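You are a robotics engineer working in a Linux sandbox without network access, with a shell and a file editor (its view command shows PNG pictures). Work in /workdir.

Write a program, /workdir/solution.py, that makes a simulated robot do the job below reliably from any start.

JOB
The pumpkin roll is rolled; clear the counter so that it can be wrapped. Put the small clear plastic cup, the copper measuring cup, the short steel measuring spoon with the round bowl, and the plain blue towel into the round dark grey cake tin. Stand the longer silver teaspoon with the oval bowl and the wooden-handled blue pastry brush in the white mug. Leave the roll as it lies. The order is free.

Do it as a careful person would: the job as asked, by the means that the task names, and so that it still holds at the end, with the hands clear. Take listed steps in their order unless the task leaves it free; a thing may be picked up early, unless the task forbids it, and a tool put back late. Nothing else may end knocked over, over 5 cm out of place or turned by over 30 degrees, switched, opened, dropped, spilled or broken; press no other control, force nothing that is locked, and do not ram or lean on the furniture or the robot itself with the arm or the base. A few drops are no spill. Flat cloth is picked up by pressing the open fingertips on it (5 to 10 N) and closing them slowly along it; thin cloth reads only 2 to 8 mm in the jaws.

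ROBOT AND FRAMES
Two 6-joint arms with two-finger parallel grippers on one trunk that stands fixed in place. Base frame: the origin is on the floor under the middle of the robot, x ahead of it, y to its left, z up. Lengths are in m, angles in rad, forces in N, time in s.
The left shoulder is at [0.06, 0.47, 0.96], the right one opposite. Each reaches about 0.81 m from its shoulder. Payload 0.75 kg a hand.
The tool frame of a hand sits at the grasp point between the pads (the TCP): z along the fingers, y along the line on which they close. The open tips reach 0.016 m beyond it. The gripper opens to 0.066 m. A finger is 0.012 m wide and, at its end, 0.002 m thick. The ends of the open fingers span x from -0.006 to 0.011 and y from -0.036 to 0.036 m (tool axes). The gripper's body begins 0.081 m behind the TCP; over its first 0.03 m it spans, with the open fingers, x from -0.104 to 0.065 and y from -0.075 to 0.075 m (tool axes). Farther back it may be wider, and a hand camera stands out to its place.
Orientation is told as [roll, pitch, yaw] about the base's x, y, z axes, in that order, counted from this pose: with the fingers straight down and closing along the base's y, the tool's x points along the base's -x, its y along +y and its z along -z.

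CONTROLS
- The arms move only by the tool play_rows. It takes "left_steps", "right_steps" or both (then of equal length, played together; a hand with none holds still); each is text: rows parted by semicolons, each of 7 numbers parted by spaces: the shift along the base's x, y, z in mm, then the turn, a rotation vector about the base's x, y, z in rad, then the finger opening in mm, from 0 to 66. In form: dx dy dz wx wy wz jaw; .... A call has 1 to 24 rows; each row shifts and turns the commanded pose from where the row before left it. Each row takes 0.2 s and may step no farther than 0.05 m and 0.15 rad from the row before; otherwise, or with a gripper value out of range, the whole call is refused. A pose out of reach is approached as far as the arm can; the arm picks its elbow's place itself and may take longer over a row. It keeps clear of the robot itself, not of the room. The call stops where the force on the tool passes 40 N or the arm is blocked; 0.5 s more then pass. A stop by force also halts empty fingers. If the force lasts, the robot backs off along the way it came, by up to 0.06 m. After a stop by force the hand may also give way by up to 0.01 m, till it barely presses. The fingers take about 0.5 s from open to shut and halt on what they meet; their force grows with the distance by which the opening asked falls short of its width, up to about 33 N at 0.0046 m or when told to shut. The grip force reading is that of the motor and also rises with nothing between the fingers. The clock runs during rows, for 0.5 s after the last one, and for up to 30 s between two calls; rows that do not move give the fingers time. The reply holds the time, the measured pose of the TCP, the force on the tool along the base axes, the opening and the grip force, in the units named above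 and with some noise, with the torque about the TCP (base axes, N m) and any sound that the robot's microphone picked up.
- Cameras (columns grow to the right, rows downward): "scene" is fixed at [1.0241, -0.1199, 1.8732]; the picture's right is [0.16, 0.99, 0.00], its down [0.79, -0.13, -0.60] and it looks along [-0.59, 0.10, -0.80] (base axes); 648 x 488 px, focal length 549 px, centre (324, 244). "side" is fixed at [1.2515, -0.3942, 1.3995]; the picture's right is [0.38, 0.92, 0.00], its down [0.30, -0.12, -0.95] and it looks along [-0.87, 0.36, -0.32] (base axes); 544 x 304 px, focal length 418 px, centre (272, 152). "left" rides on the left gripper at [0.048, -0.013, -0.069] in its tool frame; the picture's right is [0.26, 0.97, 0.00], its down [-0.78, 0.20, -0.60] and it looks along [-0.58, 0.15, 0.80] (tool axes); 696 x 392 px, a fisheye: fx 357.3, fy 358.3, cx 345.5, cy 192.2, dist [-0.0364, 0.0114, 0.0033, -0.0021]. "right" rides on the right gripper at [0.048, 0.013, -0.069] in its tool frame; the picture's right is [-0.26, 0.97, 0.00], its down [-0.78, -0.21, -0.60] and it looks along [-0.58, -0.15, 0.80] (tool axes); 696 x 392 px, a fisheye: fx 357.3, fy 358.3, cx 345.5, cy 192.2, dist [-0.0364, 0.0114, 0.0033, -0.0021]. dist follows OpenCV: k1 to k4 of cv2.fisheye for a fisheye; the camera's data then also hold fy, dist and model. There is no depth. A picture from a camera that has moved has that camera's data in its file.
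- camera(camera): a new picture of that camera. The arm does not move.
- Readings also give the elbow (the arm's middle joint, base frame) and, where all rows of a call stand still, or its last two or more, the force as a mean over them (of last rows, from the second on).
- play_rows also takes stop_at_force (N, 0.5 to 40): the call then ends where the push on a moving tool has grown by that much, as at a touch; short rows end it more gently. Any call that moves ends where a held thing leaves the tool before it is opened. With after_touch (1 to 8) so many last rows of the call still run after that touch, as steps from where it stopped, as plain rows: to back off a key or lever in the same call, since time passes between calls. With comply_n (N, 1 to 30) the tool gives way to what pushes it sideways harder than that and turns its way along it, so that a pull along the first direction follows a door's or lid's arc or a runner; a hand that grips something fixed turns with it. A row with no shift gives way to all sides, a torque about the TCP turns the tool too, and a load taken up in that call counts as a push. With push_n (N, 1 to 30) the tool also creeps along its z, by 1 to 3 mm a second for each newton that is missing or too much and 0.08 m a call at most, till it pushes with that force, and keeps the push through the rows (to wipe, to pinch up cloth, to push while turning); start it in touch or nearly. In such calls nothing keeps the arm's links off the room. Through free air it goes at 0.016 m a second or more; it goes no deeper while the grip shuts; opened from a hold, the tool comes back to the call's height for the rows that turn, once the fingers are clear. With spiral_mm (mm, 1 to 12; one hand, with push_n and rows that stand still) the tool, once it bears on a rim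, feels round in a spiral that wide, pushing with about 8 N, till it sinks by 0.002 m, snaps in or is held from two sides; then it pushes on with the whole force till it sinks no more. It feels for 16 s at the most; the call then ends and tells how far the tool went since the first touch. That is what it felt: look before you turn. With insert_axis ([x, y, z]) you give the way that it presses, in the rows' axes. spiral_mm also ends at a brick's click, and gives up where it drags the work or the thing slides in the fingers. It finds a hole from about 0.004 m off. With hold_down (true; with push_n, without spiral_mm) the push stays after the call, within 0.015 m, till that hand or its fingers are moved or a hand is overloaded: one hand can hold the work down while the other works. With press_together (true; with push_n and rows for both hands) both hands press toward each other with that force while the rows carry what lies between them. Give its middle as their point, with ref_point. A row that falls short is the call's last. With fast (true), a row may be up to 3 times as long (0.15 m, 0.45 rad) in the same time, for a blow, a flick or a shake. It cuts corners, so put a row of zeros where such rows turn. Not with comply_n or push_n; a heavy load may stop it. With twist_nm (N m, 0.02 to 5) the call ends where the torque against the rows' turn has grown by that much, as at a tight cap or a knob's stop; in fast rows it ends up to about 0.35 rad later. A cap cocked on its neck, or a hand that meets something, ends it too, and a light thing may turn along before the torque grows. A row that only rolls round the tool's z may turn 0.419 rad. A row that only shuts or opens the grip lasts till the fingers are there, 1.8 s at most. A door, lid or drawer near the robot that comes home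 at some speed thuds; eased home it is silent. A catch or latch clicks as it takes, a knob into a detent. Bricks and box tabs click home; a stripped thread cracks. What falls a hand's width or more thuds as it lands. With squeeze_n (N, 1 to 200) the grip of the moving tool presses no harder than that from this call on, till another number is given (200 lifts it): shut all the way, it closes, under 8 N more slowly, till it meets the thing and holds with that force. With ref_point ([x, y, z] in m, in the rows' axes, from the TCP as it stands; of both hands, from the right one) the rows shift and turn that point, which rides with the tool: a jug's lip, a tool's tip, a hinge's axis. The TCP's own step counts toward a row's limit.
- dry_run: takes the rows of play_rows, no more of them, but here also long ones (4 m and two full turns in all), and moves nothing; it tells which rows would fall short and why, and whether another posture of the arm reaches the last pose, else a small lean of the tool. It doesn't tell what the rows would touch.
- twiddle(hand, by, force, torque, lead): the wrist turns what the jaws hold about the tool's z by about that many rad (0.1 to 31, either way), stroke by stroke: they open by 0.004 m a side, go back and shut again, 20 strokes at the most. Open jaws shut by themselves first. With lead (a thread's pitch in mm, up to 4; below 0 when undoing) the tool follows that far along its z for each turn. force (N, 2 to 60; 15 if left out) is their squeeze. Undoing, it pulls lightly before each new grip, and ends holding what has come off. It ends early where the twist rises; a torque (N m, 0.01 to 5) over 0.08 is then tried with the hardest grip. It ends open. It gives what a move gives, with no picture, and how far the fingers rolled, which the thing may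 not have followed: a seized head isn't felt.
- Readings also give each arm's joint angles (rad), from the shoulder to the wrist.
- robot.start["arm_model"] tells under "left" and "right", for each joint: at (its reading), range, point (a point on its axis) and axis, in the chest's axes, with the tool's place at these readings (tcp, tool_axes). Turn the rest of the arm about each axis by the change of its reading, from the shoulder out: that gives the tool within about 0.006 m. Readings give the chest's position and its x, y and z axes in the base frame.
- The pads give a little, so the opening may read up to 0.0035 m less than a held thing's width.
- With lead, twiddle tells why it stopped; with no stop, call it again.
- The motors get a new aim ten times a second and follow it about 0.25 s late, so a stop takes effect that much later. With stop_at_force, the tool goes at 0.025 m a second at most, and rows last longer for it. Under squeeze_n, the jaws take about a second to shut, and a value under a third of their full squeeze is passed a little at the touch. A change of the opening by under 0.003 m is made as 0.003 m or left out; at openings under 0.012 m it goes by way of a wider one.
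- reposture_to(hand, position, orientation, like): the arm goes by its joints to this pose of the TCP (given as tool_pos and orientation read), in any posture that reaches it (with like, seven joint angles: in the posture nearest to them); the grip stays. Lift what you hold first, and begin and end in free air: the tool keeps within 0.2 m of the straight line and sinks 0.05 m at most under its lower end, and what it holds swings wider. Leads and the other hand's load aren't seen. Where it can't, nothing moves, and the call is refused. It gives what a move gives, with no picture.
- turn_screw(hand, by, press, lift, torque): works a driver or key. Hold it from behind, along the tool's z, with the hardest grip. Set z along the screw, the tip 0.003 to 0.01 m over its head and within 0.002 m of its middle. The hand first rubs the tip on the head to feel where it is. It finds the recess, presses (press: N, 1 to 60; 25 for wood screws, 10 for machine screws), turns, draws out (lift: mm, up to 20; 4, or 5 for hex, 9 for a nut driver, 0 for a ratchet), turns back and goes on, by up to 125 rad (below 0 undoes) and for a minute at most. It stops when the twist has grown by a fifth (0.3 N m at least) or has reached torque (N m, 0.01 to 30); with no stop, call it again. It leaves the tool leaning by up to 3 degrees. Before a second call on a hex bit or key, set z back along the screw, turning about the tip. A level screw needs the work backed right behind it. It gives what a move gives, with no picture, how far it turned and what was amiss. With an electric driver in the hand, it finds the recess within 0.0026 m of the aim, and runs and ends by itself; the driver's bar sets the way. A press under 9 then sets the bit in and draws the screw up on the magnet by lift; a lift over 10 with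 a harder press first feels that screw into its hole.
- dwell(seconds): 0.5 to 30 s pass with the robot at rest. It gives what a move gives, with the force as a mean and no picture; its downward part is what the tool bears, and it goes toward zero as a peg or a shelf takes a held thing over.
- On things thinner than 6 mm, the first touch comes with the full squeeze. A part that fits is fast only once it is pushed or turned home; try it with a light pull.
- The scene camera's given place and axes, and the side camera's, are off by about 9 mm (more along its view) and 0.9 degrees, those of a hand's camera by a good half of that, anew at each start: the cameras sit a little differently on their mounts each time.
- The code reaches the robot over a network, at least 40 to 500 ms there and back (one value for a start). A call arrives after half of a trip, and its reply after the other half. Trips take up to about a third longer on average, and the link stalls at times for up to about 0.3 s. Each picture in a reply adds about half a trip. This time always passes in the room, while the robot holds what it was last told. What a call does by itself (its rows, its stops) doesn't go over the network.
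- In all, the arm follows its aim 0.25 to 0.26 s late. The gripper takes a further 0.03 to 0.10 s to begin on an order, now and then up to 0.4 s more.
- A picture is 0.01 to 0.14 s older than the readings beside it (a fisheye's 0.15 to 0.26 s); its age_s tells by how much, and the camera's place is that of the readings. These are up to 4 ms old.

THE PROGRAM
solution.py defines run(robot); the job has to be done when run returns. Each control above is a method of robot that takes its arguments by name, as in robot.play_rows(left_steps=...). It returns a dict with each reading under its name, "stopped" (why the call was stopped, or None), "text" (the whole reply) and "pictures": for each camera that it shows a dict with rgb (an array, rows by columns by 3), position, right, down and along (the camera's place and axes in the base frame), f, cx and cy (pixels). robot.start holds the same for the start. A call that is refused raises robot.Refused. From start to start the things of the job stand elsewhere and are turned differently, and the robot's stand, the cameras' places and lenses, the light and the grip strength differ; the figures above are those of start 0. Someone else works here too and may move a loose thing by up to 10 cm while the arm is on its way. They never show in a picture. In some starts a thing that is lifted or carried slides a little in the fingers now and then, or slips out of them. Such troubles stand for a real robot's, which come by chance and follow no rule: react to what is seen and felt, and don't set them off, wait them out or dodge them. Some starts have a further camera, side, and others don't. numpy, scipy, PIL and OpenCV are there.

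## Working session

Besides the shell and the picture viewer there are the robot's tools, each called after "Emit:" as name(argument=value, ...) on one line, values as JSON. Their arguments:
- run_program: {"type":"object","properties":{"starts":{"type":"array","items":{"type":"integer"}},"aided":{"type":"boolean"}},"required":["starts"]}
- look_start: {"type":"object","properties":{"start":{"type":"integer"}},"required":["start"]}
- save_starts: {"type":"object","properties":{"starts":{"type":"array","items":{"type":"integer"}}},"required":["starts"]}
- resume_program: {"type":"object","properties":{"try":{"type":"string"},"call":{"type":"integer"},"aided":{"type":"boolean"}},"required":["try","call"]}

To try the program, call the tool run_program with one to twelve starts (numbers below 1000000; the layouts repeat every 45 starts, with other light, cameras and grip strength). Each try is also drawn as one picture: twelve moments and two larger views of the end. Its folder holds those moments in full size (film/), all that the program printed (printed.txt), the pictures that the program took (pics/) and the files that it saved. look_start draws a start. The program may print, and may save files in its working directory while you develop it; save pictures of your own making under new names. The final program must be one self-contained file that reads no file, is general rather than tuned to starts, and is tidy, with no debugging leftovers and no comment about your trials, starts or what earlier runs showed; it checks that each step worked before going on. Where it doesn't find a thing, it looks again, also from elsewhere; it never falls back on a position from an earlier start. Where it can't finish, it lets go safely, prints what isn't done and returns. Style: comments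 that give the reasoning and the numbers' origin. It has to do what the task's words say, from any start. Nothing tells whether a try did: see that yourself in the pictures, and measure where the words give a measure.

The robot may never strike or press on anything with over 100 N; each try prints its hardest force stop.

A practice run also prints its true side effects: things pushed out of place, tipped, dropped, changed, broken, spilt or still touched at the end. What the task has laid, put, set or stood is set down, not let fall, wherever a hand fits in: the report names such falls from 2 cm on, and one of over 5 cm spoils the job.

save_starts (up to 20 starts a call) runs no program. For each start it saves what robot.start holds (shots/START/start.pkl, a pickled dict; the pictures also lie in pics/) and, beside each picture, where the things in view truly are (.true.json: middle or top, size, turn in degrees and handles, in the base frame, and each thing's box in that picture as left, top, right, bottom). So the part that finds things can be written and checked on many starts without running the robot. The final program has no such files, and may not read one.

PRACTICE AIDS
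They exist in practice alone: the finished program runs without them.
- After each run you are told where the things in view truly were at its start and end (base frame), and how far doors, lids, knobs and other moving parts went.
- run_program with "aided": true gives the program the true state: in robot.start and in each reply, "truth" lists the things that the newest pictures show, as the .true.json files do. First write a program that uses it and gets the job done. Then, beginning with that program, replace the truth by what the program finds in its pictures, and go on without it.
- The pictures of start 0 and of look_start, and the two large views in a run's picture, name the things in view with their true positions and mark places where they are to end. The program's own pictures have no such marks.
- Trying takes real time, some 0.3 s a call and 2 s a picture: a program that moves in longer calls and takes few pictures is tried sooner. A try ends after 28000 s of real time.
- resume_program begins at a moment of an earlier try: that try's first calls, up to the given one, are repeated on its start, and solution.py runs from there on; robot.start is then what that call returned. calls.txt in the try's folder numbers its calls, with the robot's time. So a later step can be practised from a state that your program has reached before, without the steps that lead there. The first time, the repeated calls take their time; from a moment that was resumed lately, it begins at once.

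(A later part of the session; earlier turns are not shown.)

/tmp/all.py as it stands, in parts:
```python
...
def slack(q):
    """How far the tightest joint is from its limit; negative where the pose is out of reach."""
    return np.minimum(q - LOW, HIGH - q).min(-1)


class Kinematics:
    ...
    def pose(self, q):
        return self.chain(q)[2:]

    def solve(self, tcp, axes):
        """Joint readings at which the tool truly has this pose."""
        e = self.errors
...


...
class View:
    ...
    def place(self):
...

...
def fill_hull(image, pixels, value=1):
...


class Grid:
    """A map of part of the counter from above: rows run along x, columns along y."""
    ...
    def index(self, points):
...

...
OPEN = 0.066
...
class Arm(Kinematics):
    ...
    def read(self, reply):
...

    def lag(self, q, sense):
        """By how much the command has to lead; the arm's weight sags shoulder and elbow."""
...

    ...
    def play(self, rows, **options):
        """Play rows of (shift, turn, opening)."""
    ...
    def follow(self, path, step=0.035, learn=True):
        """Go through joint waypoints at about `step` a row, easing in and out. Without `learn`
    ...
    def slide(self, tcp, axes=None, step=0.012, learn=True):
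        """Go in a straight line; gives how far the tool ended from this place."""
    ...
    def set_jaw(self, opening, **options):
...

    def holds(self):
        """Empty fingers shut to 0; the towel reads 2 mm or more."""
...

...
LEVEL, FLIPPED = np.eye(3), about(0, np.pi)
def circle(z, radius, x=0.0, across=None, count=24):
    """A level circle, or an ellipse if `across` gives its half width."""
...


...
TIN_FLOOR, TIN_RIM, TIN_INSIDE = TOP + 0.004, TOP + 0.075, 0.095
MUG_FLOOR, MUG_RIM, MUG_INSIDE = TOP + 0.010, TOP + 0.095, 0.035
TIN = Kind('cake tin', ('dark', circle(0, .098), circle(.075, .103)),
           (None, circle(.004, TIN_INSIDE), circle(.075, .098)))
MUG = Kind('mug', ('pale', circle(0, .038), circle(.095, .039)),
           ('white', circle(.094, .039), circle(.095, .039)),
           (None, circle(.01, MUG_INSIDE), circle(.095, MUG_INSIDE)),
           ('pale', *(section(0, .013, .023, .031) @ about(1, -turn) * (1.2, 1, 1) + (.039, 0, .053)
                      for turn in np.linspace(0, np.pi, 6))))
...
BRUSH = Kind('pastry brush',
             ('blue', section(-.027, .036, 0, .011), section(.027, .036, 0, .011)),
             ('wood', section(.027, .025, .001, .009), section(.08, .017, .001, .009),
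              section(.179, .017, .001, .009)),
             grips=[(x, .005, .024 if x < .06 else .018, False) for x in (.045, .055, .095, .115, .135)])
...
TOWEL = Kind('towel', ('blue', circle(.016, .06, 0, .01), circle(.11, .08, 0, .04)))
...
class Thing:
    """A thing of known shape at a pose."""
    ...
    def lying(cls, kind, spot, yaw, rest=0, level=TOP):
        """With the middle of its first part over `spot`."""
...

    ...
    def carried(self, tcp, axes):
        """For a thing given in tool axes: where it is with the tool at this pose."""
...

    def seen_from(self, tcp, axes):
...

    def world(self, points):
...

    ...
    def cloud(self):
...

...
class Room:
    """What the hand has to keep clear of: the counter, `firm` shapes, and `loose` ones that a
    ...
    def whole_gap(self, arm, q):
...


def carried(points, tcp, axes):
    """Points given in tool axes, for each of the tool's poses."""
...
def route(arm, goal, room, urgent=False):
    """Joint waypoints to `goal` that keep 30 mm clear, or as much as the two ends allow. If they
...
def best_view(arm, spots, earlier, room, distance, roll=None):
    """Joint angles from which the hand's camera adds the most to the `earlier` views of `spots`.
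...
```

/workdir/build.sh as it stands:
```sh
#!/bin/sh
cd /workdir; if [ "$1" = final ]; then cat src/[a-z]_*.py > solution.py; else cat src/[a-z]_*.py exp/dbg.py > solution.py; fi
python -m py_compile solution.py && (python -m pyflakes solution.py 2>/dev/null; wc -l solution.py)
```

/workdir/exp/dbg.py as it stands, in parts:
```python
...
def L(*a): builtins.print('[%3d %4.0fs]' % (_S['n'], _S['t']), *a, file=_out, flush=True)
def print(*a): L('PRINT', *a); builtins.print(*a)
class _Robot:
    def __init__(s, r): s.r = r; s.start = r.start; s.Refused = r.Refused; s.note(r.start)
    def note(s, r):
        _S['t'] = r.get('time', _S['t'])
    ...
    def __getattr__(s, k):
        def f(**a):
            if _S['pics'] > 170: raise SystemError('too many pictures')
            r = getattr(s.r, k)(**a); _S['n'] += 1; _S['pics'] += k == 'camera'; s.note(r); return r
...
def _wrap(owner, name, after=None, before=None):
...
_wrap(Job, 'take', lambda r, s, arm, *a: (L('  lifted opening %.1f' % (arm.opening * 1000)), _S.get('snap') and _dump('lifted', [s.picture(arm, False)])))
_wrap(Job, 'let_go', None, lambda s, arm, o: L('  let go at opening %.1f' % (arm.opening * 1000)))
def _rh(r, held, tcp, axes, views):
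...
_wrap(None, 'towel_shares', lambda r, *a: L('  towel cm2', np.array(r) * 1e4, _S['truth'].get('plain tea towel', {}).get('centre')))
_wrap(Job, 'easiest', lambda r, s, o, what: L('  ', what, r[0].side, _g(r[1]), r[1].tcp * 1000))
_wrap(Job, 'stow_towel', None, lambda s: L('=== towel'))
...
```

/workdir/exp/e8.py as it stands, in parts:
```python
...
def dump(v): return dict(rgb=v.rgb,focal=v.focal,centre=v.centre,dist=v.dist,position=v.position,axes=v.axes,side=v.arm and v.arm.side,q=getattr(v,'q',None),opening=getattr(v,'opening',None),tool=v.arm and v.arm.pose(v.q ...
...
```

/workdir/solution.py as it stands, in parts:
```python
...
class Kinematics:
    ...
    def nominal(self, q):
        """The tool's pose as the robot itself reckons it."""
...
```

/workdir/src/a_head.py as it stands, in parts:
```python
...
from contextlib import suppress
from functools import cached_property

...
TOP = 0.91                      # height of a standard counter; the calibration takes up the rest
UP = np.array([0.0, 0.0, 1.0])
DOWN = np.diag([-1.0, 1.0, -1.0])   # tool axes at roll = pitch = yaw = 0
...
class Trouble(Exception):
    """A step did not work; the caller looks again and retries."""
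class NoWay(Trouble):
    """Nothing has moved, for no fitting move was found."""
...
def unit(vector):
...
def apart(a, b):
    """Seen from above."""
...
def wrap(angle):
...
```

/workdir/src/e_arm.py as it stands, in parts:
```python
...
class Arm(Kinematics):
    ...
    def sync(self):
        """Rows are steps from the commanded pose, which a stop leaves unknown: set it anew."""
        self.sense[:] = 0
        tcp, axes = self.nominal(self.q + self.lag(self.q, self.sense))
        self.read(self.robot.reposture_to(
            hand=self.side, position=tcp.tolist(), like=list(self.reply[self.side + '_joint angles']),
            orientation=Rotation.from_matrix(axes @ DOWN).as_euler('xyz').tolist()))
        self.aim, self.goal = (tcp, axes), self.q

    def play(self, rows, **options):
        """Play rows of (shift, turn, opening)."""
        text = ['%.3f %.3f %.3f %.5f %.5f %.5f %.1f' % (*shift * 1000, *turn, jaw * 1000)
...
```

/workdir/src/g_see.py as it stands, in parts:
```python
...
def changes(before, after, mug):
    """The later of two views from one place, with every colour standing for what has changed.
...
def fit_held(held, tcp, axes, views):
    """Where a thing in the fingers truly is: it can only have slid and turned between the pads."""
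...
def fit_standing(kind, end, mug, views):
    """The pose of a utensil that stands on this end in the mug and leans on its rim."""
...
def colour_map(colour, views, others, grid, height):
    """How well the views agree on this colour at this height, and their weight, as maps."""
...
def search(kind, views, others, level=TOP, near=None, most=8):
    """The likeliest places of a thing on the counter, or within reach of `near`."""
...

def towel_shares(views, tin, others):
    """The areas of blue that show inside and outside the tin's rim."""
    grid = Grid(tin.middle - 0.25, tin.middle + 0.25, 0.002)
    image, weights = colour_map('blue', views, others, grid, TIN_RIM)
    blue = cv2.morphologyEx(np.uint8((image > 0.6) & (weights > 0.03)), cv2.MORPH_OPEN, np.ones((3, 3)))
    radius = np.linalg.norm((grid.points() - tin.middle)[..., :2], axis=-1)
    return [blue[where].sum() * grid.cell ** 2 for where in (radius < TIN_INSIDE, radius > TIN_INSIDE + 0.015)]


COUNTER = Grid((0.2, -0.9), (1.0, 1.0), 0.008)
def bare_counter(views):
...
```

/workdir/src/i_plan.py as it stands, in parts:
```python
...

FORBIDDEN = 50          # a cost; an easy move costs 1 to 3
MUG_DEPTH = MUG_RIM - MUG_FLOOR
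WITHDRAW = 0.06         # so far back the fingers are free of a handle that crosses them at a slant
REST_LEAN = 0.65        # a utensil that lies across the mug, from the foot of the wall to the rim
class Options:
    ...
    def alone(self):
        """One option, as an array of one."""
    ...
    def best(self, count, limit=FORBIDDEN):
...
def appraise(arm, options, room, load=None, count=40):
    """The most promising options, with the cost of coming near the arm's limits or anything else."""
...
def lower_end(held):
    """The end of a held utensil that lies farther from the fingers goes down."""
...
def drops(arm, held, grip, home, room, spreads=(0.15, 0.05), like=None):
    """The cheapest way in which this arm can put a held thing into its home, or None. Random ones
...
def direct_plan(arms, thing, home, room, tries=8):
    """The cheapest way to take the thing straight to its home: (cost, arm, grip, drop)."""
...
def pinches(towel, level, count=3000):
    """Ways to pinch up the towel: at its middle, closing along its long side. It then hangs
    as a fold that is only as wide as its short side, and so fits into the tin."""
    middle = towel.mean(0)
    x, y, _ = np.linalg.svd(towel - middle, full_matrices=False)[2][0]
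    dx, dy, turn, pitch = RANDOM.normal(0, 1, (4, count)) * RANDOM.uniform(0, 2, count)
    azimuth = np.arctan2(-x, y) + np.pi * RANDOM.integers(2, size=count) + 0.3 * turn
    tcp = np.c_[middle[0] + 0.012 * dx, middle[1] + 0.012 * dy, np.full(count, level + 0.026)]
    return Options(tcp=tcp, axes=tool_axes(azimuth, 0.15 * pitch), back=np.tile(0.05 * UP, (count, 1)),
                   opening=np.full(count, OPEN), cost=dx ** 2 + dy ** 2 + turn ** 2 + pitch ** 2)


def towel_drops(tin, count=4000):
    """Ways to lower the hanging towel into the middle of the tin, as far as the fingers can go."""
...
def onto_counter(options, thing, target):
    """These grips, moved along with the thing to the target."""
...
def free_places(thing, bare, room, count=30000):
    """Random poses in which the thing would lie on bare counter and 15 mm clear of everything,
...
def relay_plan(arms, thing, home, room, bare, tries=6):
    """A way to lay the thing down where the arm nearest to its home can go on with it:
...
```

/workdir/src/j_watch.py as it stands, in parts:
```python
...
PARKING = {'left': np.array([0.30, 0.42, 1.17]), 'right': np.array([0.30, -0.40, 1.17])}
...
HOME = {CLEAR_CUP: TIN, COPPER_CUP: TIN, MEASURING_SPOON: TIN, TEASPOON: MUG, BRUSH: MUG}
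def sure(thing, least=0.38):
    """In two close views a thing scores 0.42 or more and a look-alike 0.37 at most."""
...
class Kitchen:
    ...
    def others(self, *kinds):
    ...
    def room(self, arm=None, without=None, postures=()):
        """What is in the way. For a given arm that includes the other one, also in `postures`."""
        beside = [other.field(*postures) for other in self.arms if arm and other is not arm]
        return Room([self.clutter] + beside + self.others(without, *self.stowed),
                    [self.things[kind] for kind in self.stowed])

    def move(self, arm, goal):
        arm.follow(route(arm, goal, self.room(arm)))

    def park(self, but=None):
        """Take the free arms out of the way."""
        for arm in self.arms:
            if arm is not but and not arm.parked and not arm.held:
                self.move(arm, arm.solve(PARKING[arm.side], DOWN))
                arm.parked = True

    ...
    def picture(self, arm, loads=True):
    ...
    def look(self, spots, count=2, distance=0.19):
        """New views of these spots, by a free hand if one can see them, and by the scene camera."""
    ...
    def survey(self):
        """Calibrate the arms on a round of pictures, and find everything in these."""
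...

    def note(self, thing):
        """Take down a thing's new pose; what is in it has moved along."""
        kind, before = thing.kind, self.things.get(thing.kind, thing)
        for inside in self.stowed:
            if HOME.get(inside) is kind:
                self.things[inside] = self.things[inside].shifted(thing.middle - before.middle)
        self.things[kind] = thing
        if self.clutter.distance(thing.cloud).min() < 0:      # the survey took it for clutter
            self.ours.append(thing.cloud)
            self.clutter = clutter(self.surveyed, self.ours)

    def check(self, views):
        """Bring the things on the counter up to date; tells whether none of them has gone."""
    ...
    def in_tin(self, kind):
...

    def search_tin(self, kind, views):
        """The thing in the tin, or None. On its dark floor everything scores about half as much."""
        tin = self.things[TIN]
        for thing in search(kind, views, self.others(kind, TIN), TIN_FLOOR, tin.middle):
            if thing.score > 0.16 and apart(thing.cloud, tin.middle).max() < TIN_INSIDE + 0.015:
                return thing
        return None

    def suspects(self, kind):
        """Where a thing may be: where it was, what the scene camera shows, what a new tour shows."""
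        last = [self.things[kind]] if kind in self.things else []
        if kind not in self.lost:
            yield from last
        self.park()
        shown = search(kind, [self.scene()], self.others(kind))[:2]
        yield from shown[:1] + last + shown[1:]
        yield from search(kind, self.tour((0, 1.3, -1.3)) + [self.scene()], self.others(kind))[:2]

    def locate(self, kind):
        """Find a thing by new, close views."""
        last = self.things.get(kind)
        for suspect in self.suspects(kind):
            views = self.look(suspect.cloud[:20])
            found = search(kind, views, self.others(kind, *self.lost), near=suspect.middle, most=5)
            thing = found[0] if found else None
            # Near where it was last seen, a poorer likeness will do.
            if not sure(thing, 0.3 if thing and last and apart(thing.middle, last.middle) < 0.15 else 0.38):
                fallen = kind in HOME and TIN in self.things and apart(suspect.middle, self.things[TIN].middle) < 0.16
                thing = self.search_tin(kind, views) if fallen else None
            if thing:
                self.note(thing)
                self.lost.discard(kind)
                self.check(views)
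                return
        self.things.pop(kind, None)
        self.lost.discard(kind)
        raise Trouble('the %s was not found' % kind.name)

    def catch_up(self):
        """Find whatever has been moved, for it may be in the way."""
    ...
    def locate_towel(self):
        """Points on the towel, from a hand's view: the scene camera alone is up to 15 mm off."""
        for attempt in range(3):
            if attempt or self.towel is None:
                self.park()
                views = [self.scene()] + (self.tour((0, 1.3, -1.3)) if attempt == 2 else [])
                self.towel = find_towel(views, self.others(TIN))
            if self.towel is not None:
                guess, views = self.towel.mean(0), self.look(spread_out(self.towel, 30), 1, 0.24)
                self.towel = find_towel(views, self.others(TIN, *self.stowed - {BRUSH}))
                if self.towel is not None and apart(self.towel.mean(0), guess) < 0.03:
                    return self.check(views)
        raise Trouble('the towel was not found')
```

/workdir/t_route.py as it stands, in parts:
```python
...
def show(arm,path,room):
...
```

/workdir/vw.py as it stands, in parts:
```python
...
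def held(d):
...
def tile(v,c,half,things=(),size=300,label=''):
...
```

View /tmp/m.png

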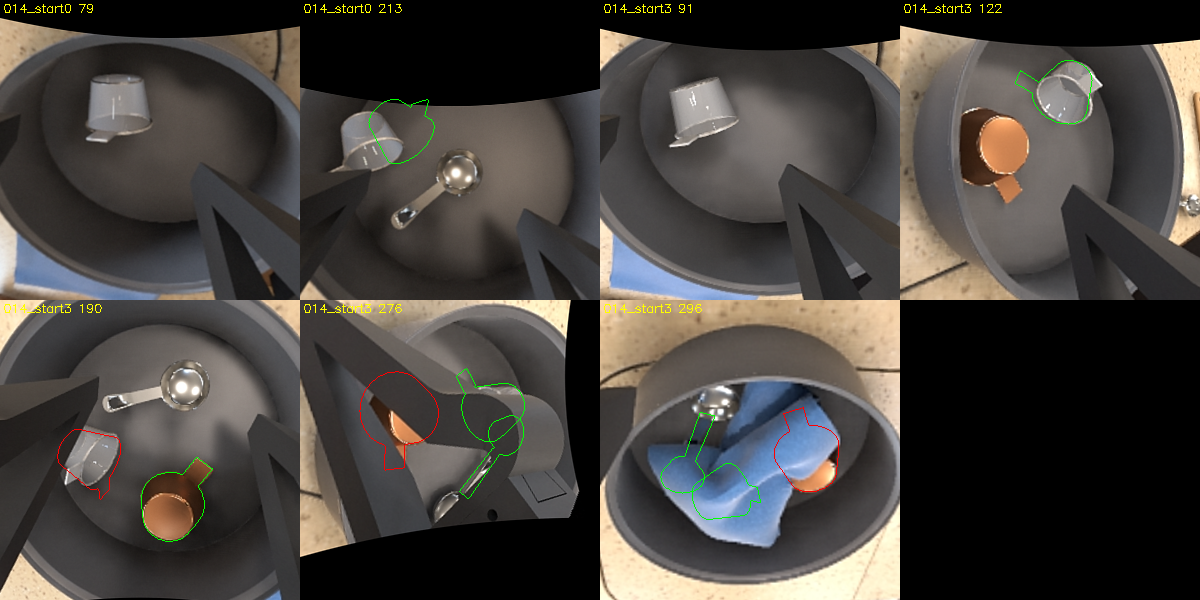

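```bash
cd /workdir && cat > src/k_job.py <<'E'


# ---------------------------------------------------------------- the job

class Job(Kitchen):
    """The steps of the job. Each checks its own outcome and raises Trouble if it did not work."""

    def confirm(self, *views):
        """Before a hand comes down: someone may have moved a thing while it was on its way."""
        if not self.check([*views, self.scene()]):
            raise Trouble('no longer in its place: ' + ', '.join(kind.name for kind in self.lost))

    def reach(self, arm, way):
        """From the hover to the end of the way; a halt on the way takes out the joints' lag."""
        arm.slide(way.tcp + 0.015 * unit(way.back), way.axes, 0.015)
        return arm.slide(way.tcp, way.axes, 0.006, learn=False)

    def take(self, arm, grip, thing):
        kind = thing.kind
        self.park(but=arm)
        arm.set_jaw(grip.opening, squeeze_n=200)
        self.move(arm, grip.q[-1])
        self.confirm(self.picture(arm))
        way = copy.copy(grip)
        way.tcp = grip.tcp + self.things[kind].world((grip.point - thing.position) @ thing.axes) - grip.point
        try:
            miss = self.reach(arm, way)
            if np.linalg.norm(miss) > 0.008:
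                raise Trouble('the fingers did not get to the %s' % kind.name)
            arm.set_jaw(0, squeeze_n=kind.squeeze)
            # The pads give by up to 3.5 mm, and a tapered thing is taken a little lower or higher.
            if not max(grip.width - 0.014, 0.003) < arm.opening < grip.width + 0.008:
                raise Trouble('the fingers missed the %s' % kind.name)
        except Trouble:
            arm.set_jaw(grip.opening)
            arm.slide(way.tcp + way.back, way.axes)
            raise
        # The fingers centre the thing between them, but it keeps its place along the pads.
        miss -= way.axes[:, 1] * (miss @ way.axes[:, 1])
        arm.held = self.things.pop(kind).seen_from(way.tcp + miss, way.axes)
        arm.slide(way.tcp + way.back, way.axes)

    def open_hand(self, arm, opening=OPEN):
        """What was in the fingers has yet to be looked for, below where they are."""
        if arm.held and arm.held.kind is not TOWEL:
            thing = arm.held.carried(*arm.pose(arm.q))
            self.things[thing.kind] = Thing.lying(thing.kind, thing.middle, np.arctan2(*thing.axes[1::-1, 0]))
            self.lost.add(thing.kind)
        arm.held = None
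        arm.set_jaw(opening, squeeze_n=200)

    def set_down(self, arm, way):
        """From the hover: lower the load and let go of it."""
        self.reach(arm, way)
        if not arm.holds():
            raise Trouble('the %s has slipped out' % arm.held.kind.name)
        self.open_hand(arm, way.opening)

    def lay_down(self, arm, grip, thing, targets):
        """Lay the held thing, which lay as `thing`, on the first of the targets that can be reached."""
        room = self.room()
        for target in targets:
            ways = appraise(arm, onto_counter(grip.alone(), thing, target), room, arm.held.cloud).best(1)
            if len(ways):
                way = ways[0]
                self.move(arm, way.q[-1])
                self.confirm()
                self.set_down(arm, way)
                self.things[thing.kind] = target
                self.lost.discard(thing.kind)
                arm.slide(way.tcp + way.back, way.axes)
                return
        raise NoWay('no place to lay the %s down' % thing.kind.name)

    def plan_drop(self, arm, grip, like):
        home = self.home(arm.held.kind)
        drop = drops(arm, arm.held, grip, home, self.room(), like=like)
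        if drop is None:
            raise NoWay('no way into the %s with this grip' % home.kind.name)
        return drop

    def settle(self, kind, seen):
        """Take a thing as stowed if it was seen in its home."""
        if seen is None:
            raise Trouble('the %s is not seen in the %s' % (kind.name, HOME[kind].name))
        self.things[kind] = seen
        self.lost.discard(kind)
        self.stowed.add(kind)

    def put_in_tin(self, arm, grip, drop):
        kind = arm.held.kind
        drop = self.plan_drop(arm, grip, drop)
        self.move(arm, drop.q[-1])
        self.confirm()
        self.set_down(arm, drop)
        arm.slide(drop.tcp + drop.back, drop.axes, 0.015)
        arm.set_jaw(OPEN)
        self.settle(kind, self.search_tin(kind, self.look(self.things[kind].cloud[:20], 1)))

    def put_in_mug(self, arm, grip, drop):
        """The other hand's camera stands by, and pictures from before show what is new in its view:
        first how the utensil sits in the fingers, then whether it stands in the mug."""
        kind, end = arm.held.kind, lower_end(arm.held)
        watcher = next(other for other in self.arms if other is not arm)

        def watch(loads=False):
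            return ([] if watcher.parked else [self.picture(watcher, loads)]) + [self.scene(loads)]

        def news():
            return [changes(a, b, self.things[MUG]) for a, b in zip(before, watch())]

        drop = self.plan_drop(arm, grip, drop)
        self.move(arm, arm.solve(drop.tcp + drop.back - WITHDRAW * drop.axes[:, 2], drop.axes))
        spots = np.vstack([arm.held.carried(*arm.pose(drop.q[i])).cloud[:12] for i in (1, -1)])
        with suppress(NoWay):
            room = self.room(watcher, postures=drop.q[::2])
            self.move(watcher, best_view(watcher, spots[spots[:, 2] > MUG_RIM], [], room, 0.22))
        before = watch(loads=True)
        if not self.check(before):
            raise Trouble('no longer in its place: ' + ', '.join(kind.name for kind in self.lost))
        try:
            for _ in range(4):
                drop = self.plan_drop(arm, grip, drop)
                self.move(arm, drop.q[-1])
                expected = arm.held.carried(*arm.pose(arm.q))
                seen = fit_held(arm.held, *arm.pose(arm.q), news())
                # A true fit scores about 0.4, and is good to 3 mm.
                if seen.score < 0.25 or np.linalg.norm(seen.cloud - expected.cloud, axis=1).max() < 0.006:
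                    break
                arm.held = seen.seen_from(*arm.pose(arm.q))
            self.set_down(arm, drop)
        except Trouble as trouble:
            if arm.holds():
                raise
            print(trouble)      # from here it may well have slipped into the mug
            self.open_hand(arm, drop.opening)
        tcp, axes = arm.pose(arm.q)
        arm.slide(tcp - WITHDRAW * axes[:, 2], axes, 0.008)
        arm.set_jaw(OPEN)
        seen = fit_standing(kind, end, self.things[MUG], news())
        self.settle(kind, seen if seen.score > 0.1 else None)

    def deliver(self, arm, action):
        """Do something with the load; after trouble, go back, look what has changed and retry."""
        raised = arm.q - (0, 0.1, 0, 0, 0, 0)
        for tries_left in 2, 1, 0:
            try:
                self.park()
                return action()
            except Trouble as trouble:
                if not (tries_left and arm.holds()):
                    raise
                print(trouble)
            self.park()
            self.move(arm, raised, urgent=True)
            self.catch_up()

    def stow(self, kind):
        """Take a thing to its home, or to a place from which the way there is easier."""
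        self.locate(kind)
        self.catch_up()
        home = self.home(kind)
        thing, room = self.things[kind], self.room(without=kind)
        if home.kind is TIN and self.in_tin(kind):
            return self.settle(kind, thing)
        cost, arm, grip, drop = direct_plan(self.arms, thing, home, room)
        action = partial(self.put_in_tin if home.kind is TIN else self.put_in_mug, arm, grip, drop)
        if cost > AWKWARD:
            self.park()
            relay = relay_plan(self.arms, thing, home, room, self.worktop(thing))
            if relay[0] + 2 < cost:     # one grip more is a risk of its own
                _, arm, grip, target = relay
                action = partial(self.lay_down, arm, grip, thing, [target])
        if arm is None:
            raise NoWay('no way to take the %s to the %s' % (kind.name, home.kind.name))
        self.take(arm, grip, thing)
        try:
            self.deliver(arm, action)
        except Trouble:
            if arm.holds():
                places = free_places(thing, self.worktop(thing), self.room())
                places = places[np.argsort(places.cost + 10 * apart(places.spot, thing.middle)
                                           + np.abs(wrap(places.yaw - thing.yaw)))[:200]]
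                targets = [Thing.lying(kind, *pose, thing.rest) for pose in zip(places.spot, places.yaw)]
                self.deliver(arm, partial(self.lay_down, arm, grip, thing, [thing] + targets))
            raise

    def easiest(self, arms, options, what):
        """The arm that does one of these the most easily, and its way."""
        ways = [(arm, appraise(arm, options, self.room()).best(1)) for arm in arms]
        ways = [(arm, way[0]) for arm, way in ways if len(way)]
        if not ways:
            raise NoWay('no way to ' + what)
        return min(ways, key=lambda pair: pair[1].cost)

    def stow_towel(self):
        self.locate_towel()
        self.catch_up()
        # After a miss it may lie on the tin, and the fingers then feel their way down from the rim.
        on_tin = apart(self.towel.mean(0), self.home(TOWEL).middle) < TIN_INSIDE + 0.03
        arm, pinch = self.easiest(self.arms, pinches(self.towel, TIN_RIM if on_tin else TOP), 'take the towel')
        self.park(but=arm)
        arm.set_jaw(OPEN, squeeze_n=200)
        self.move(arm, pinch.q[-1])
        views = [self.picture(arm), self.scene()]
        if not self.check(views) or not on_tin and not towel_lies(self.towel, views):
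            raise Trouble('something has been moved before the towel was taken')
        arm.slide(pinch.tcp, pinch.axes)
        # As the task tells: press with 5 to 10 N, and close slowly along the cloth.
        still = np.zeros(3), np.zeros(3)
        arm.play([(*still, OPEN)] * (24 if on_tin else 8), push_n=7)
        arm.play([(*still, jaw) for jaw in np.r_[OPEN, np.linspace(OPEN, 0, 17), 0, 0, 0, 0]], push_n=7)
        arm.jaw, arm.aim = 0, None
        arm.held = Thing(TOWEL, np.zeros(3), LEVEL)
        arm.slide(pinch.tcp + pinch.back, pinch.axes, 0.015)
        if not arm.holds():
            raise Trouble('the fingers did not get hold of the towel')
        arm.follow([arm.q - (0, 0.12, 0, 0, 0, 0)], 0.02)
        self.deliver(arm, partial(self.put_towel, arm))

    def put_towel(self, arm):
        tin = self.home(TOWEL)
        _, drop = self.easiest([arm], towel_drops(tin), 'lower the towel into the tin')
        self.move(arm, drop.q[-1])
        self.confirm()
        self.set_down(arm, drop)
        arm.slide(drop.tcp + drop.back, drop.axes, 0.02)
        arm.set_jaw(OPEN)
        views = self.look(tin.middle + circle(0.04, TIN_INSIDE), 1, 0.24)
        inside, outside = towel_shares(views, tin, self.others(*set(self.things) - {BRUSH}))
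        # In the tin about 100 square centimetres of it show.
        if inside < 0.004 or outside > 0.0005:
            raise Trouble('the towel is not all in the tin')
        self.stowed.add(TOWEL)

    def audit(self):
        """Look over the counter once more for whatever counts as stowed."""
        self.park()
        scene = self.scene()
        for kind in self.stowed - {TOWEL}:
            for suspect in search(kind, [scene], self.others())[:1]:
                if suspect.score > 0.25:
                    found = search(kind, self.look(suspect.cloud[:20]), self.others(), near=suspect.middle)
                    if found and sure(found[0]):
                        print('the %s lies on the counter' % kind.name)
                        self.stowed.discard(kind)
                        self.note(found[0])

    def free_hands(self):
        """After trouble. A load is first lowered for as long as there is room below it."""
        for arm in self.arms:
            if arm.holds():
                if arm.held.kind is TOWEL:      # it folds up as it comes down
                    arm.held = None
                tcp, axes = arm.pose(arm.q)
                q = arm.solve(tcp - np.arange(0, 0.4, 0.004)[:, None] * UP, axes)
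                free = (self.room(arm).whole_gap(arm, q) > 0.004) & (slack(q) > -0.05)
                with suppress(Trouble):
                    arm.follow(q[:max(free.argmin(), 1)], 0.012, learn=False)
            if arm.held or arm.jaw < OPEN:
                self.open_hand(arm)

    def attempt(self, step, *kinds):
        """Try a step, and leave the hands free whatever comes of it; tells whether trying it
        again at once makes sense."""
        try:
            step(*kinds)
        except Exception as trouble:        # a refused call or a failed fit must not end the job
            print(trouble)
            with suppress(Trouble, self.robot.Refused):
                self.free_hands()
            return not isinstance(trouble, NoWay)
        return True

    def persist(self, kind, step):
        for _ in range(5):
            if kind in self.stowed or not self.attempt(step):
                break

    def work(self):
        """The cups go first, which makes room for the rest, and the tall brush after the teaspoon.
        What cannot be done at its turn may become possible when the others are gone. The towel
        comes last, since it hides what is in the tin."""
        self.survey()
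        for _ in range(3):
            for kind in HOME:
                self.persist(kind, partial(self.stow, kind))
            self.attempt(self.audit)
            if self.stowed >= set(HOME):
                break
        for _ in range(2):
            self.persist(TOWEL, self.stow_towel)


def run(robot):
    job = Job(robot)
    job.attempt(job.work)
    job.attempt(job.park)
    left = [kind.name for kind in (*HOME, TOWEL) if kind not in job.stowed]
    print('Not put away: ' + ', '.join(left) if left else 'The counter is cleared.')
E
python - <<'E'
s=open('src/a_head.py').read()
s=s.replace("from functools import cached_property","from functools import cached_property, partial")
open('src/a_head.py','w').write(s)
s=open('src/i_plan.py').read()
s=s.replace("FORBIDDEN = 50          # a cost; an easy move costs 1 to 3","AWKWARD, FORBIDDEN = 10, 50     # costs; an easy grip or drop costs 1 to 3")
s=s.replace("MUG_DEPTH = MUG_RIM - MUG_FLOOR\n","")
s=s.replace("back=np.tile(0.05 * UP, (count, 1)),","back=np.tile(0.1 * UP, (count, 1)),")
open('src/i_plan.py','w').write(s)
s=open('src/g_see.py').read()
s=s.replace('''def towel_shares(''','''def towel_lies(towel, views):
    """Whether what the views show of these points is still blue; a shift of 25 mm bares a seventh."""
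    grid = Grid(towel.min(0) - 0.01, towel.max(0) + 0.01, 0.002)
    image, weights = colour_map('blue', views, (), grid, TOP + 0.004)
    cells = tuple(np.round(grid.index(towel)).astype(int).T)
    return (image[cells] < 0.4)[weights[cells] > 0.03].sum() <= (weights[cells] > 0.03).sum() / 7


def towel_shares(''')
open('src/g_see.py','w').write(s)
s=open('src/j_watch.py').read()
s=s.replace('''        return Room([self.clutter] + beside + self.others(without, *self.stowed),
                    [self.things[kind] for kind in self.stowed])

    def move(self, arm, goal):
        arm.follow(route(arm, goal, self.room(arm)))
''','''        return Room([self.clutter] + beside + self.others(without, *self.stowed),
                    [thing for thing in self.others() if thing.kind in self.stowed])

    def move(self, arm, goal, urgent=False):
        arm.follow(route(arm, goal, self.room(arm), urgent))
''')
s=s.replace("self.move(arm, arm.solve(PARKING[arm.side], DOWN))","self.move(arm, arm.solve(PARKING[arm.side], DOWN), urgent=True)")
s=s.replace('''    def note(self, thing):''','''    def worktop(self, thing):
        """The map of where this thing could be laid: the bare counter and its own place."""
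        own = np.zeros(COUNTER.shape, np.uint8)
        fill_hull(own, COUNTER.index(thing.cloud)[:, ::-1])
        own = cv2.dilate(own, np.ones((5, 5))) > 0
        # Its end may hang over the edge, so only what lies beyond some bare counter is added.
        bare = bare_counter([self.scene()])
        return bare | own & (np.cumsum(bare, 0) + np.cumsum(bare[:, ::-1], 1)[:, ::-1] * np.cumsum(bare, 1) > 0)

    def note(self, thing):''')
old=s[s.index("    def search_tin("):s.index("    def suspects(")]
new='''    def search_tin(self, kind, views):
        """The thing in the tin, or None. On its dark floor everything scores about half as much,
        so nearness to where it was last known has to help."""
        tin, last = self.things[TIN], self.things.get(kind, self.things[TIN])
        found = [thing for thing in search(kind, views, self.others(kind, TIN), TIN_FLOOR, tin.middle)
                 if thing.score > 0.16 and apart(thing.cloud, tin.middle).max() < TIN_INSIDE + 0.015]
        return max(found, key=lambda thing: thing.score - 3 * apart(thing.middle, last.middle), default=None)

'''
s=s.replace(old,new)
s=s.replace("raise Trouble('the %s was not found' % kind.name)","raise NoWay('the %s was not found' % kind.name)")
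s=s.replace("raise Trouble('the towel was not found')","raise NoWay('the towel was not found')")
open('src/j_watch.py','w').write(s)
E
```

```text
(no output)
```

```bash
cd /workdir && python - <<'E'
s=open('src/j_watch.py').read()
old=s[s.index("        own = cv2.dilate(own, np.ones((5, 5))) > 0"):s.index("    def note(self")]
s=s.replace(old,"        return bare_counter([self.scene()]) | (cv2.dilate(own, np.ones((5, 5))) > 0)\n\n")
open('src/j_watch.py','w').write(s)
s=open('src/k_job.py').read()
s=s.replace("drop = drops(arm, arm.held, grip, home, self.room(), like=like)","drop = drops(arm, arm.held, grip, home, self.room(arm), like=like)")
open('src/k_job.py','w').write(s)
s=open('src/e_arm.py').read()
old=s[s.index("        self.read(self.robot.reposture_to("):s.index("        self.aim, self.goal = (tcp, axes), self.q")]
new='''        try:
            self.read(self.robot.reposture_to(
                hand=self.side, position=tcp.tolist(), like=list(self.reply[self.side + '_joint angles']),
                orientation=Rotation.from_matrix(axes @ DOWN).as_euler('xyz').tolist()))
        except self.robot.Refused:      # the measured pose is the next best guess
            tcp, axes = self.nominal(self.q)
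'''
s=s.replace(old,new)
open('src/e_arm.py','w').write(s)

s=open('exp/dbg.py').read()
s=s.replace("def print(*a): L('PRINT', *a); builtins.print(*a)","""def print(*a):
    L('PRINT', *a); builtins.print(*a); e = sys.exc_info()[1]
    if e and not isinstance(e, Trouble): L('CRASH', traceback.format_exc())
class _Abort(BaseException): pass""")
s=s.replace("raise SystemError('too many pictures')","raise _Abort()")
s=s.replace("_wrap(Job, 'let_go', None, lambda s, arm, o: L('  let go at opening %.1f' % (arm.opening * 1000)))","_wrap(Job, 'open_hand', None, lambda s, arm, *o: L('  let go at opening %.1f' % (arm.opening * 1000)))\n_wrap(Job, 'audit', None, lambda s: L('=== audit'))\n_wrap(None, 'towel_lies', lambda r, *a: L('  towel lies', r))")
s=s.replace("_wrap(Job, 'easiest', lambda r, s, o, what:","_wrap(Job, 'easiest', lambda r, s, arms, o, what:")
s=s[:s.index("def run(robot):")]+'''_wrap(Kitchen, '__init__', lambda r, s, *a: _S.update(job=s))
_run = run
def run(robot):
    try: _run(_Robot(robot))
    except _Abort: print('too many pictures')
    L('done cpu %.0f' % time.process_time())
    pickle.dump(_D, open('data.pkl', 'wb'))
'''
open('exp/dbg.py','w').write(s)
E
cat > lint.py <<'E'
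import ast,builtins,sys,symtable
src=open('solution.py').read(); t=ast.parse(src)
top=symtable.symtable(src,'s','exec'); defined={s.get_name() for s in top.get_symbols() if s.is_assigned() or s.is_imported()}|set(dir(builtins))
def walk(tb):
    for s in tb.get_symbols():
        if s.is_global() and s.is_referenced() and s.get_name() not in defined: print('undefined',s.get_name(),tb.get_name())
        if tb.get_type()=='function' and s.is_local() and s.is_assigned() and not s.is_referenced() and s.get_name()!='_' and not any(s.get_name() in [x.get_name() for x in c.get_symbols()] for c in tb.get_children()): print('unused local',s.get_name(),tb.get_name())
    for c in tb.get_children(): walk(c)
walk(top)
names=[n.id for n in ast.walk(t) if isinstance(n,ast.Name) and isinstance(n.ctx,ast.Load)]+[n.attr for n in ast.walk(t) if isinstance(n,ast.Attribute)]
for n in defined-set(dir(builtins))|{f.name for f in ast.walk(t) if isinstance(f,ast.FunctionDef)}:
    if n not in names and n!='run' and not n.startswith('__'): print('unused',n)
print('longest line',max(map(len,src.splitlines())))
E
./build.sh final; python lint.py; ./build.sh
```

```text
1978 solution.py
unused local y0 finger_points
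unused local y1 finger_points
unused local y palm_parts
unused local mark follow
unused local cube hulls
unused local kind fit
unused local half fit
unused local around showing
unused local yaws search
unused local spot search
unused local blue towel_shares
longest line 118
2061 solution.py
```

Emit:
run_program(starts=[1,2], aided=true)

```text
start 1: the program ran to its end; ended at 639 s after 272 calls; force stops 0; side effects: none; picture: runs/016_start1/film.png
truly, at the start (base frame, m): small clear cup middle [0.595, 0.117, 0.936], turned 132.0 degrees; cake tin middle [0.505, 0.3, 0.947], turned 90.0 degrees; copper measuring cup middle [0.618, 0.079, 0.925], turned 78.0 degrees; steel measuring spoon middle [0.5, 0.134, 0.917], turned 90.0 degrees; plain tea towel middle [0.519, 0.51, 0.912], its own corners [[0.621, 0.429, 0.91], [0.622, 0.435, 0.912], [0.614, 0.433, 0.914], [0.612, 0.431, 0.916]], 26% lying open; teaspoon middle [0.4, 0.08, 0.917], turned -180.0 degrees; mug middle [0.612, -0.159, 0.957], turned 15.0 degrees; pastry brush middle [0.43, 0.01, 0.916], turned 180.0 degrees; dial middle [0.56, -0.31, 0.958], turned to 0.0 degrees (shut 0.0, open 355.0); steel handled bowl middle [0.478, 0.85, 0.984], turned -110.0 degrees; kitchen timer middle [0.56, -0.31, 0.927], turned 100.0 degrees; pumpkin roll middle [0.53, 0.681, 0.945]; stand mixer speed dial middle [0.625, -0.667, 1.198], turned to 0.0 degrees (shut 0.0, open 120.0); kitchen scale middle [0.64, -0.46, 0.919], turned 90.0 degrees
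truly, at the end (base frame, m): small clear cup middle [0.574, 0.275, 0.934], turned -168.0 degrees; cake tin middle [0.505, 0.3, 0.947], turned 90.0 degrees; copper measuring cup middle [0.513, 0.343, 0.929], turned -157.0 degrees; steel measuring spoon middle [0.506, 0.261, 0.921], turned -65.0 degrees; plain tea towel middle [0.509, 0.292, 0.941], its own corners [[0.589, 0.294, 0.915], [0.582, 0.343, 0.914], [0.581, 0.341, 0.916], [0.584, 0.341, 0.924]], 11% lying open; teaspoon middle [0.644, -0.218, 0.981], turned -90.0 degrees; mug middle [0.658, -0.233, 0.957], turned 19.0 degrees; pastry brush middle [0.627, -0.214, 1.004], turned 115.0 degrees; dial middle [0.56, -0.31, 0.958], turned to 0.0 degrees (shut 0.0, open 355.0); kitchen timer middle [0.56, -0.31, 0.927], turned 100.0 degrees; pumpkin roll middle [0.53, 0.681, 0.945]; stand mixer speed dial middle [0.625, -0.667, 1.198], turned to 0.0 degrees (shut 0.0, open 120.0); left sink cover middle [0.62, 0.307, 0.903], turned 90.0 degrees; kitchen scale middle [0.64, -0.46, 0.919], turned 90.0 degrees
truly, parts that move: dial turns from 0 (shut) to 355 (open) degrees: 0 at the start, 0 to 0 on the way, 0 at the end; stand mixer speed dial turns from 0 (shut) to 120 (open) degrees: 0 at the start, 0 to 0 on the way, 0 at the end; kitchen scale tare button slides from 0 (shut) to 2 (open) mm: -0 at the start, -0 to -0 on the way, -0 at the end
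the clear cup is not seen in the cake tin
The counter is cleared.

start 2: the program ran to its end; ended at 835 s after 371 calls; force stops 0; side effects: teaspoon on the floor; picture: runs/016_start2/film.png
truly, at the start (base frame, m): small clear cup middle [0.645, 0.117, 0.936], turned 132.0 degrees; cake tin middle [0.555, 0.3, 0.947], turned 90.0 degrees; copper measuring cup middle [0.668, 0.079, 0.925], turned 78.0 degrees; steel measuring spoon middle [0.55, 0.134, 0.917], turned 90.0 degrees; plain tea towel middle [0.569, 0.51, 0.912], its own corners [[0.671, 0.429, 0.91], [0.672, 0.435, 0.912], [0.664, 0.433, 0.914], [0.662, 0.431, 0.916]], 26% lying open; teaspoon middle [0.45, 0.08, 0.917], turned -180.0 degrees; mug middle [0.636, -0.091, 0.957], turned -65.0 degrees; pastry brush middle [0.48, 0.01, 0.916], turned 180.0 degrees; dial middle [0.61, -0.31, 0.958], turned to 0.0 degrees (shut 0.0, open 355.0); kitchen timer middle [0.61, -0.31, 0.927], turned 100.0 degrees; stand mixer speed dial middle [0.675, -0.667, 1.198], turned to 0.0 degrees (shut 0.0, open 120.0)
truly, at the end (base frame, m): small clear cup middle [0.618, 0.262, 0.934], turned -178.0 degrees; cake tin middle [0.555, 0.3, 0.947], turned 90.0 degrees; copper measuring cup middle [0.569, 0.342, 0.929], turned -170.0 degrees; steel measuring spoon middle [0.525, 0.261, 0.92], turned -130.0 degrees; plain tea towel middle [0.554, 0.289, 0.94], its own corners [[0.627, 0.283, 0.916], [0.601, 0.314, 0.914], [0.623, 0.338, 0.924], [0.609, 0.318, 0.919]], 12% lying open; teaspoon middle [0.452, -0.208, 0.007], turned 140.0 degrees; mug middle [0.636, -0.091, 0.957], turned -65.0 degrees; pastry brush middle [0.6, -0.081, 1.003], turned -168.0 degrees; pumpkin roll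 middle [0.58, 0.681, 0.945]
truly, parts that move: dial turns from 0 (shut) to 355 (open) degrees: 0 at the start, 0 to 0 on the way, 0 at the end; stand mixer speed dial turns from 0 (shut) to 120 (open) degrees: 0 at the start, 0 to 0 on the way, 0 at the end; kitchen scale tare button slides from 0 (shut) to 2 (open) mm: -0 at the start, -0 to -0 on the way, -0 at the end; tap lever turns from 0 (shut) to 55 (open) degrees: 0 at the start, 0 to 0 on the way, 0 at the end
the teaspoon was not found
the teaspoon was not found
the teaspoon was not found
Not put away: teaspoon
```

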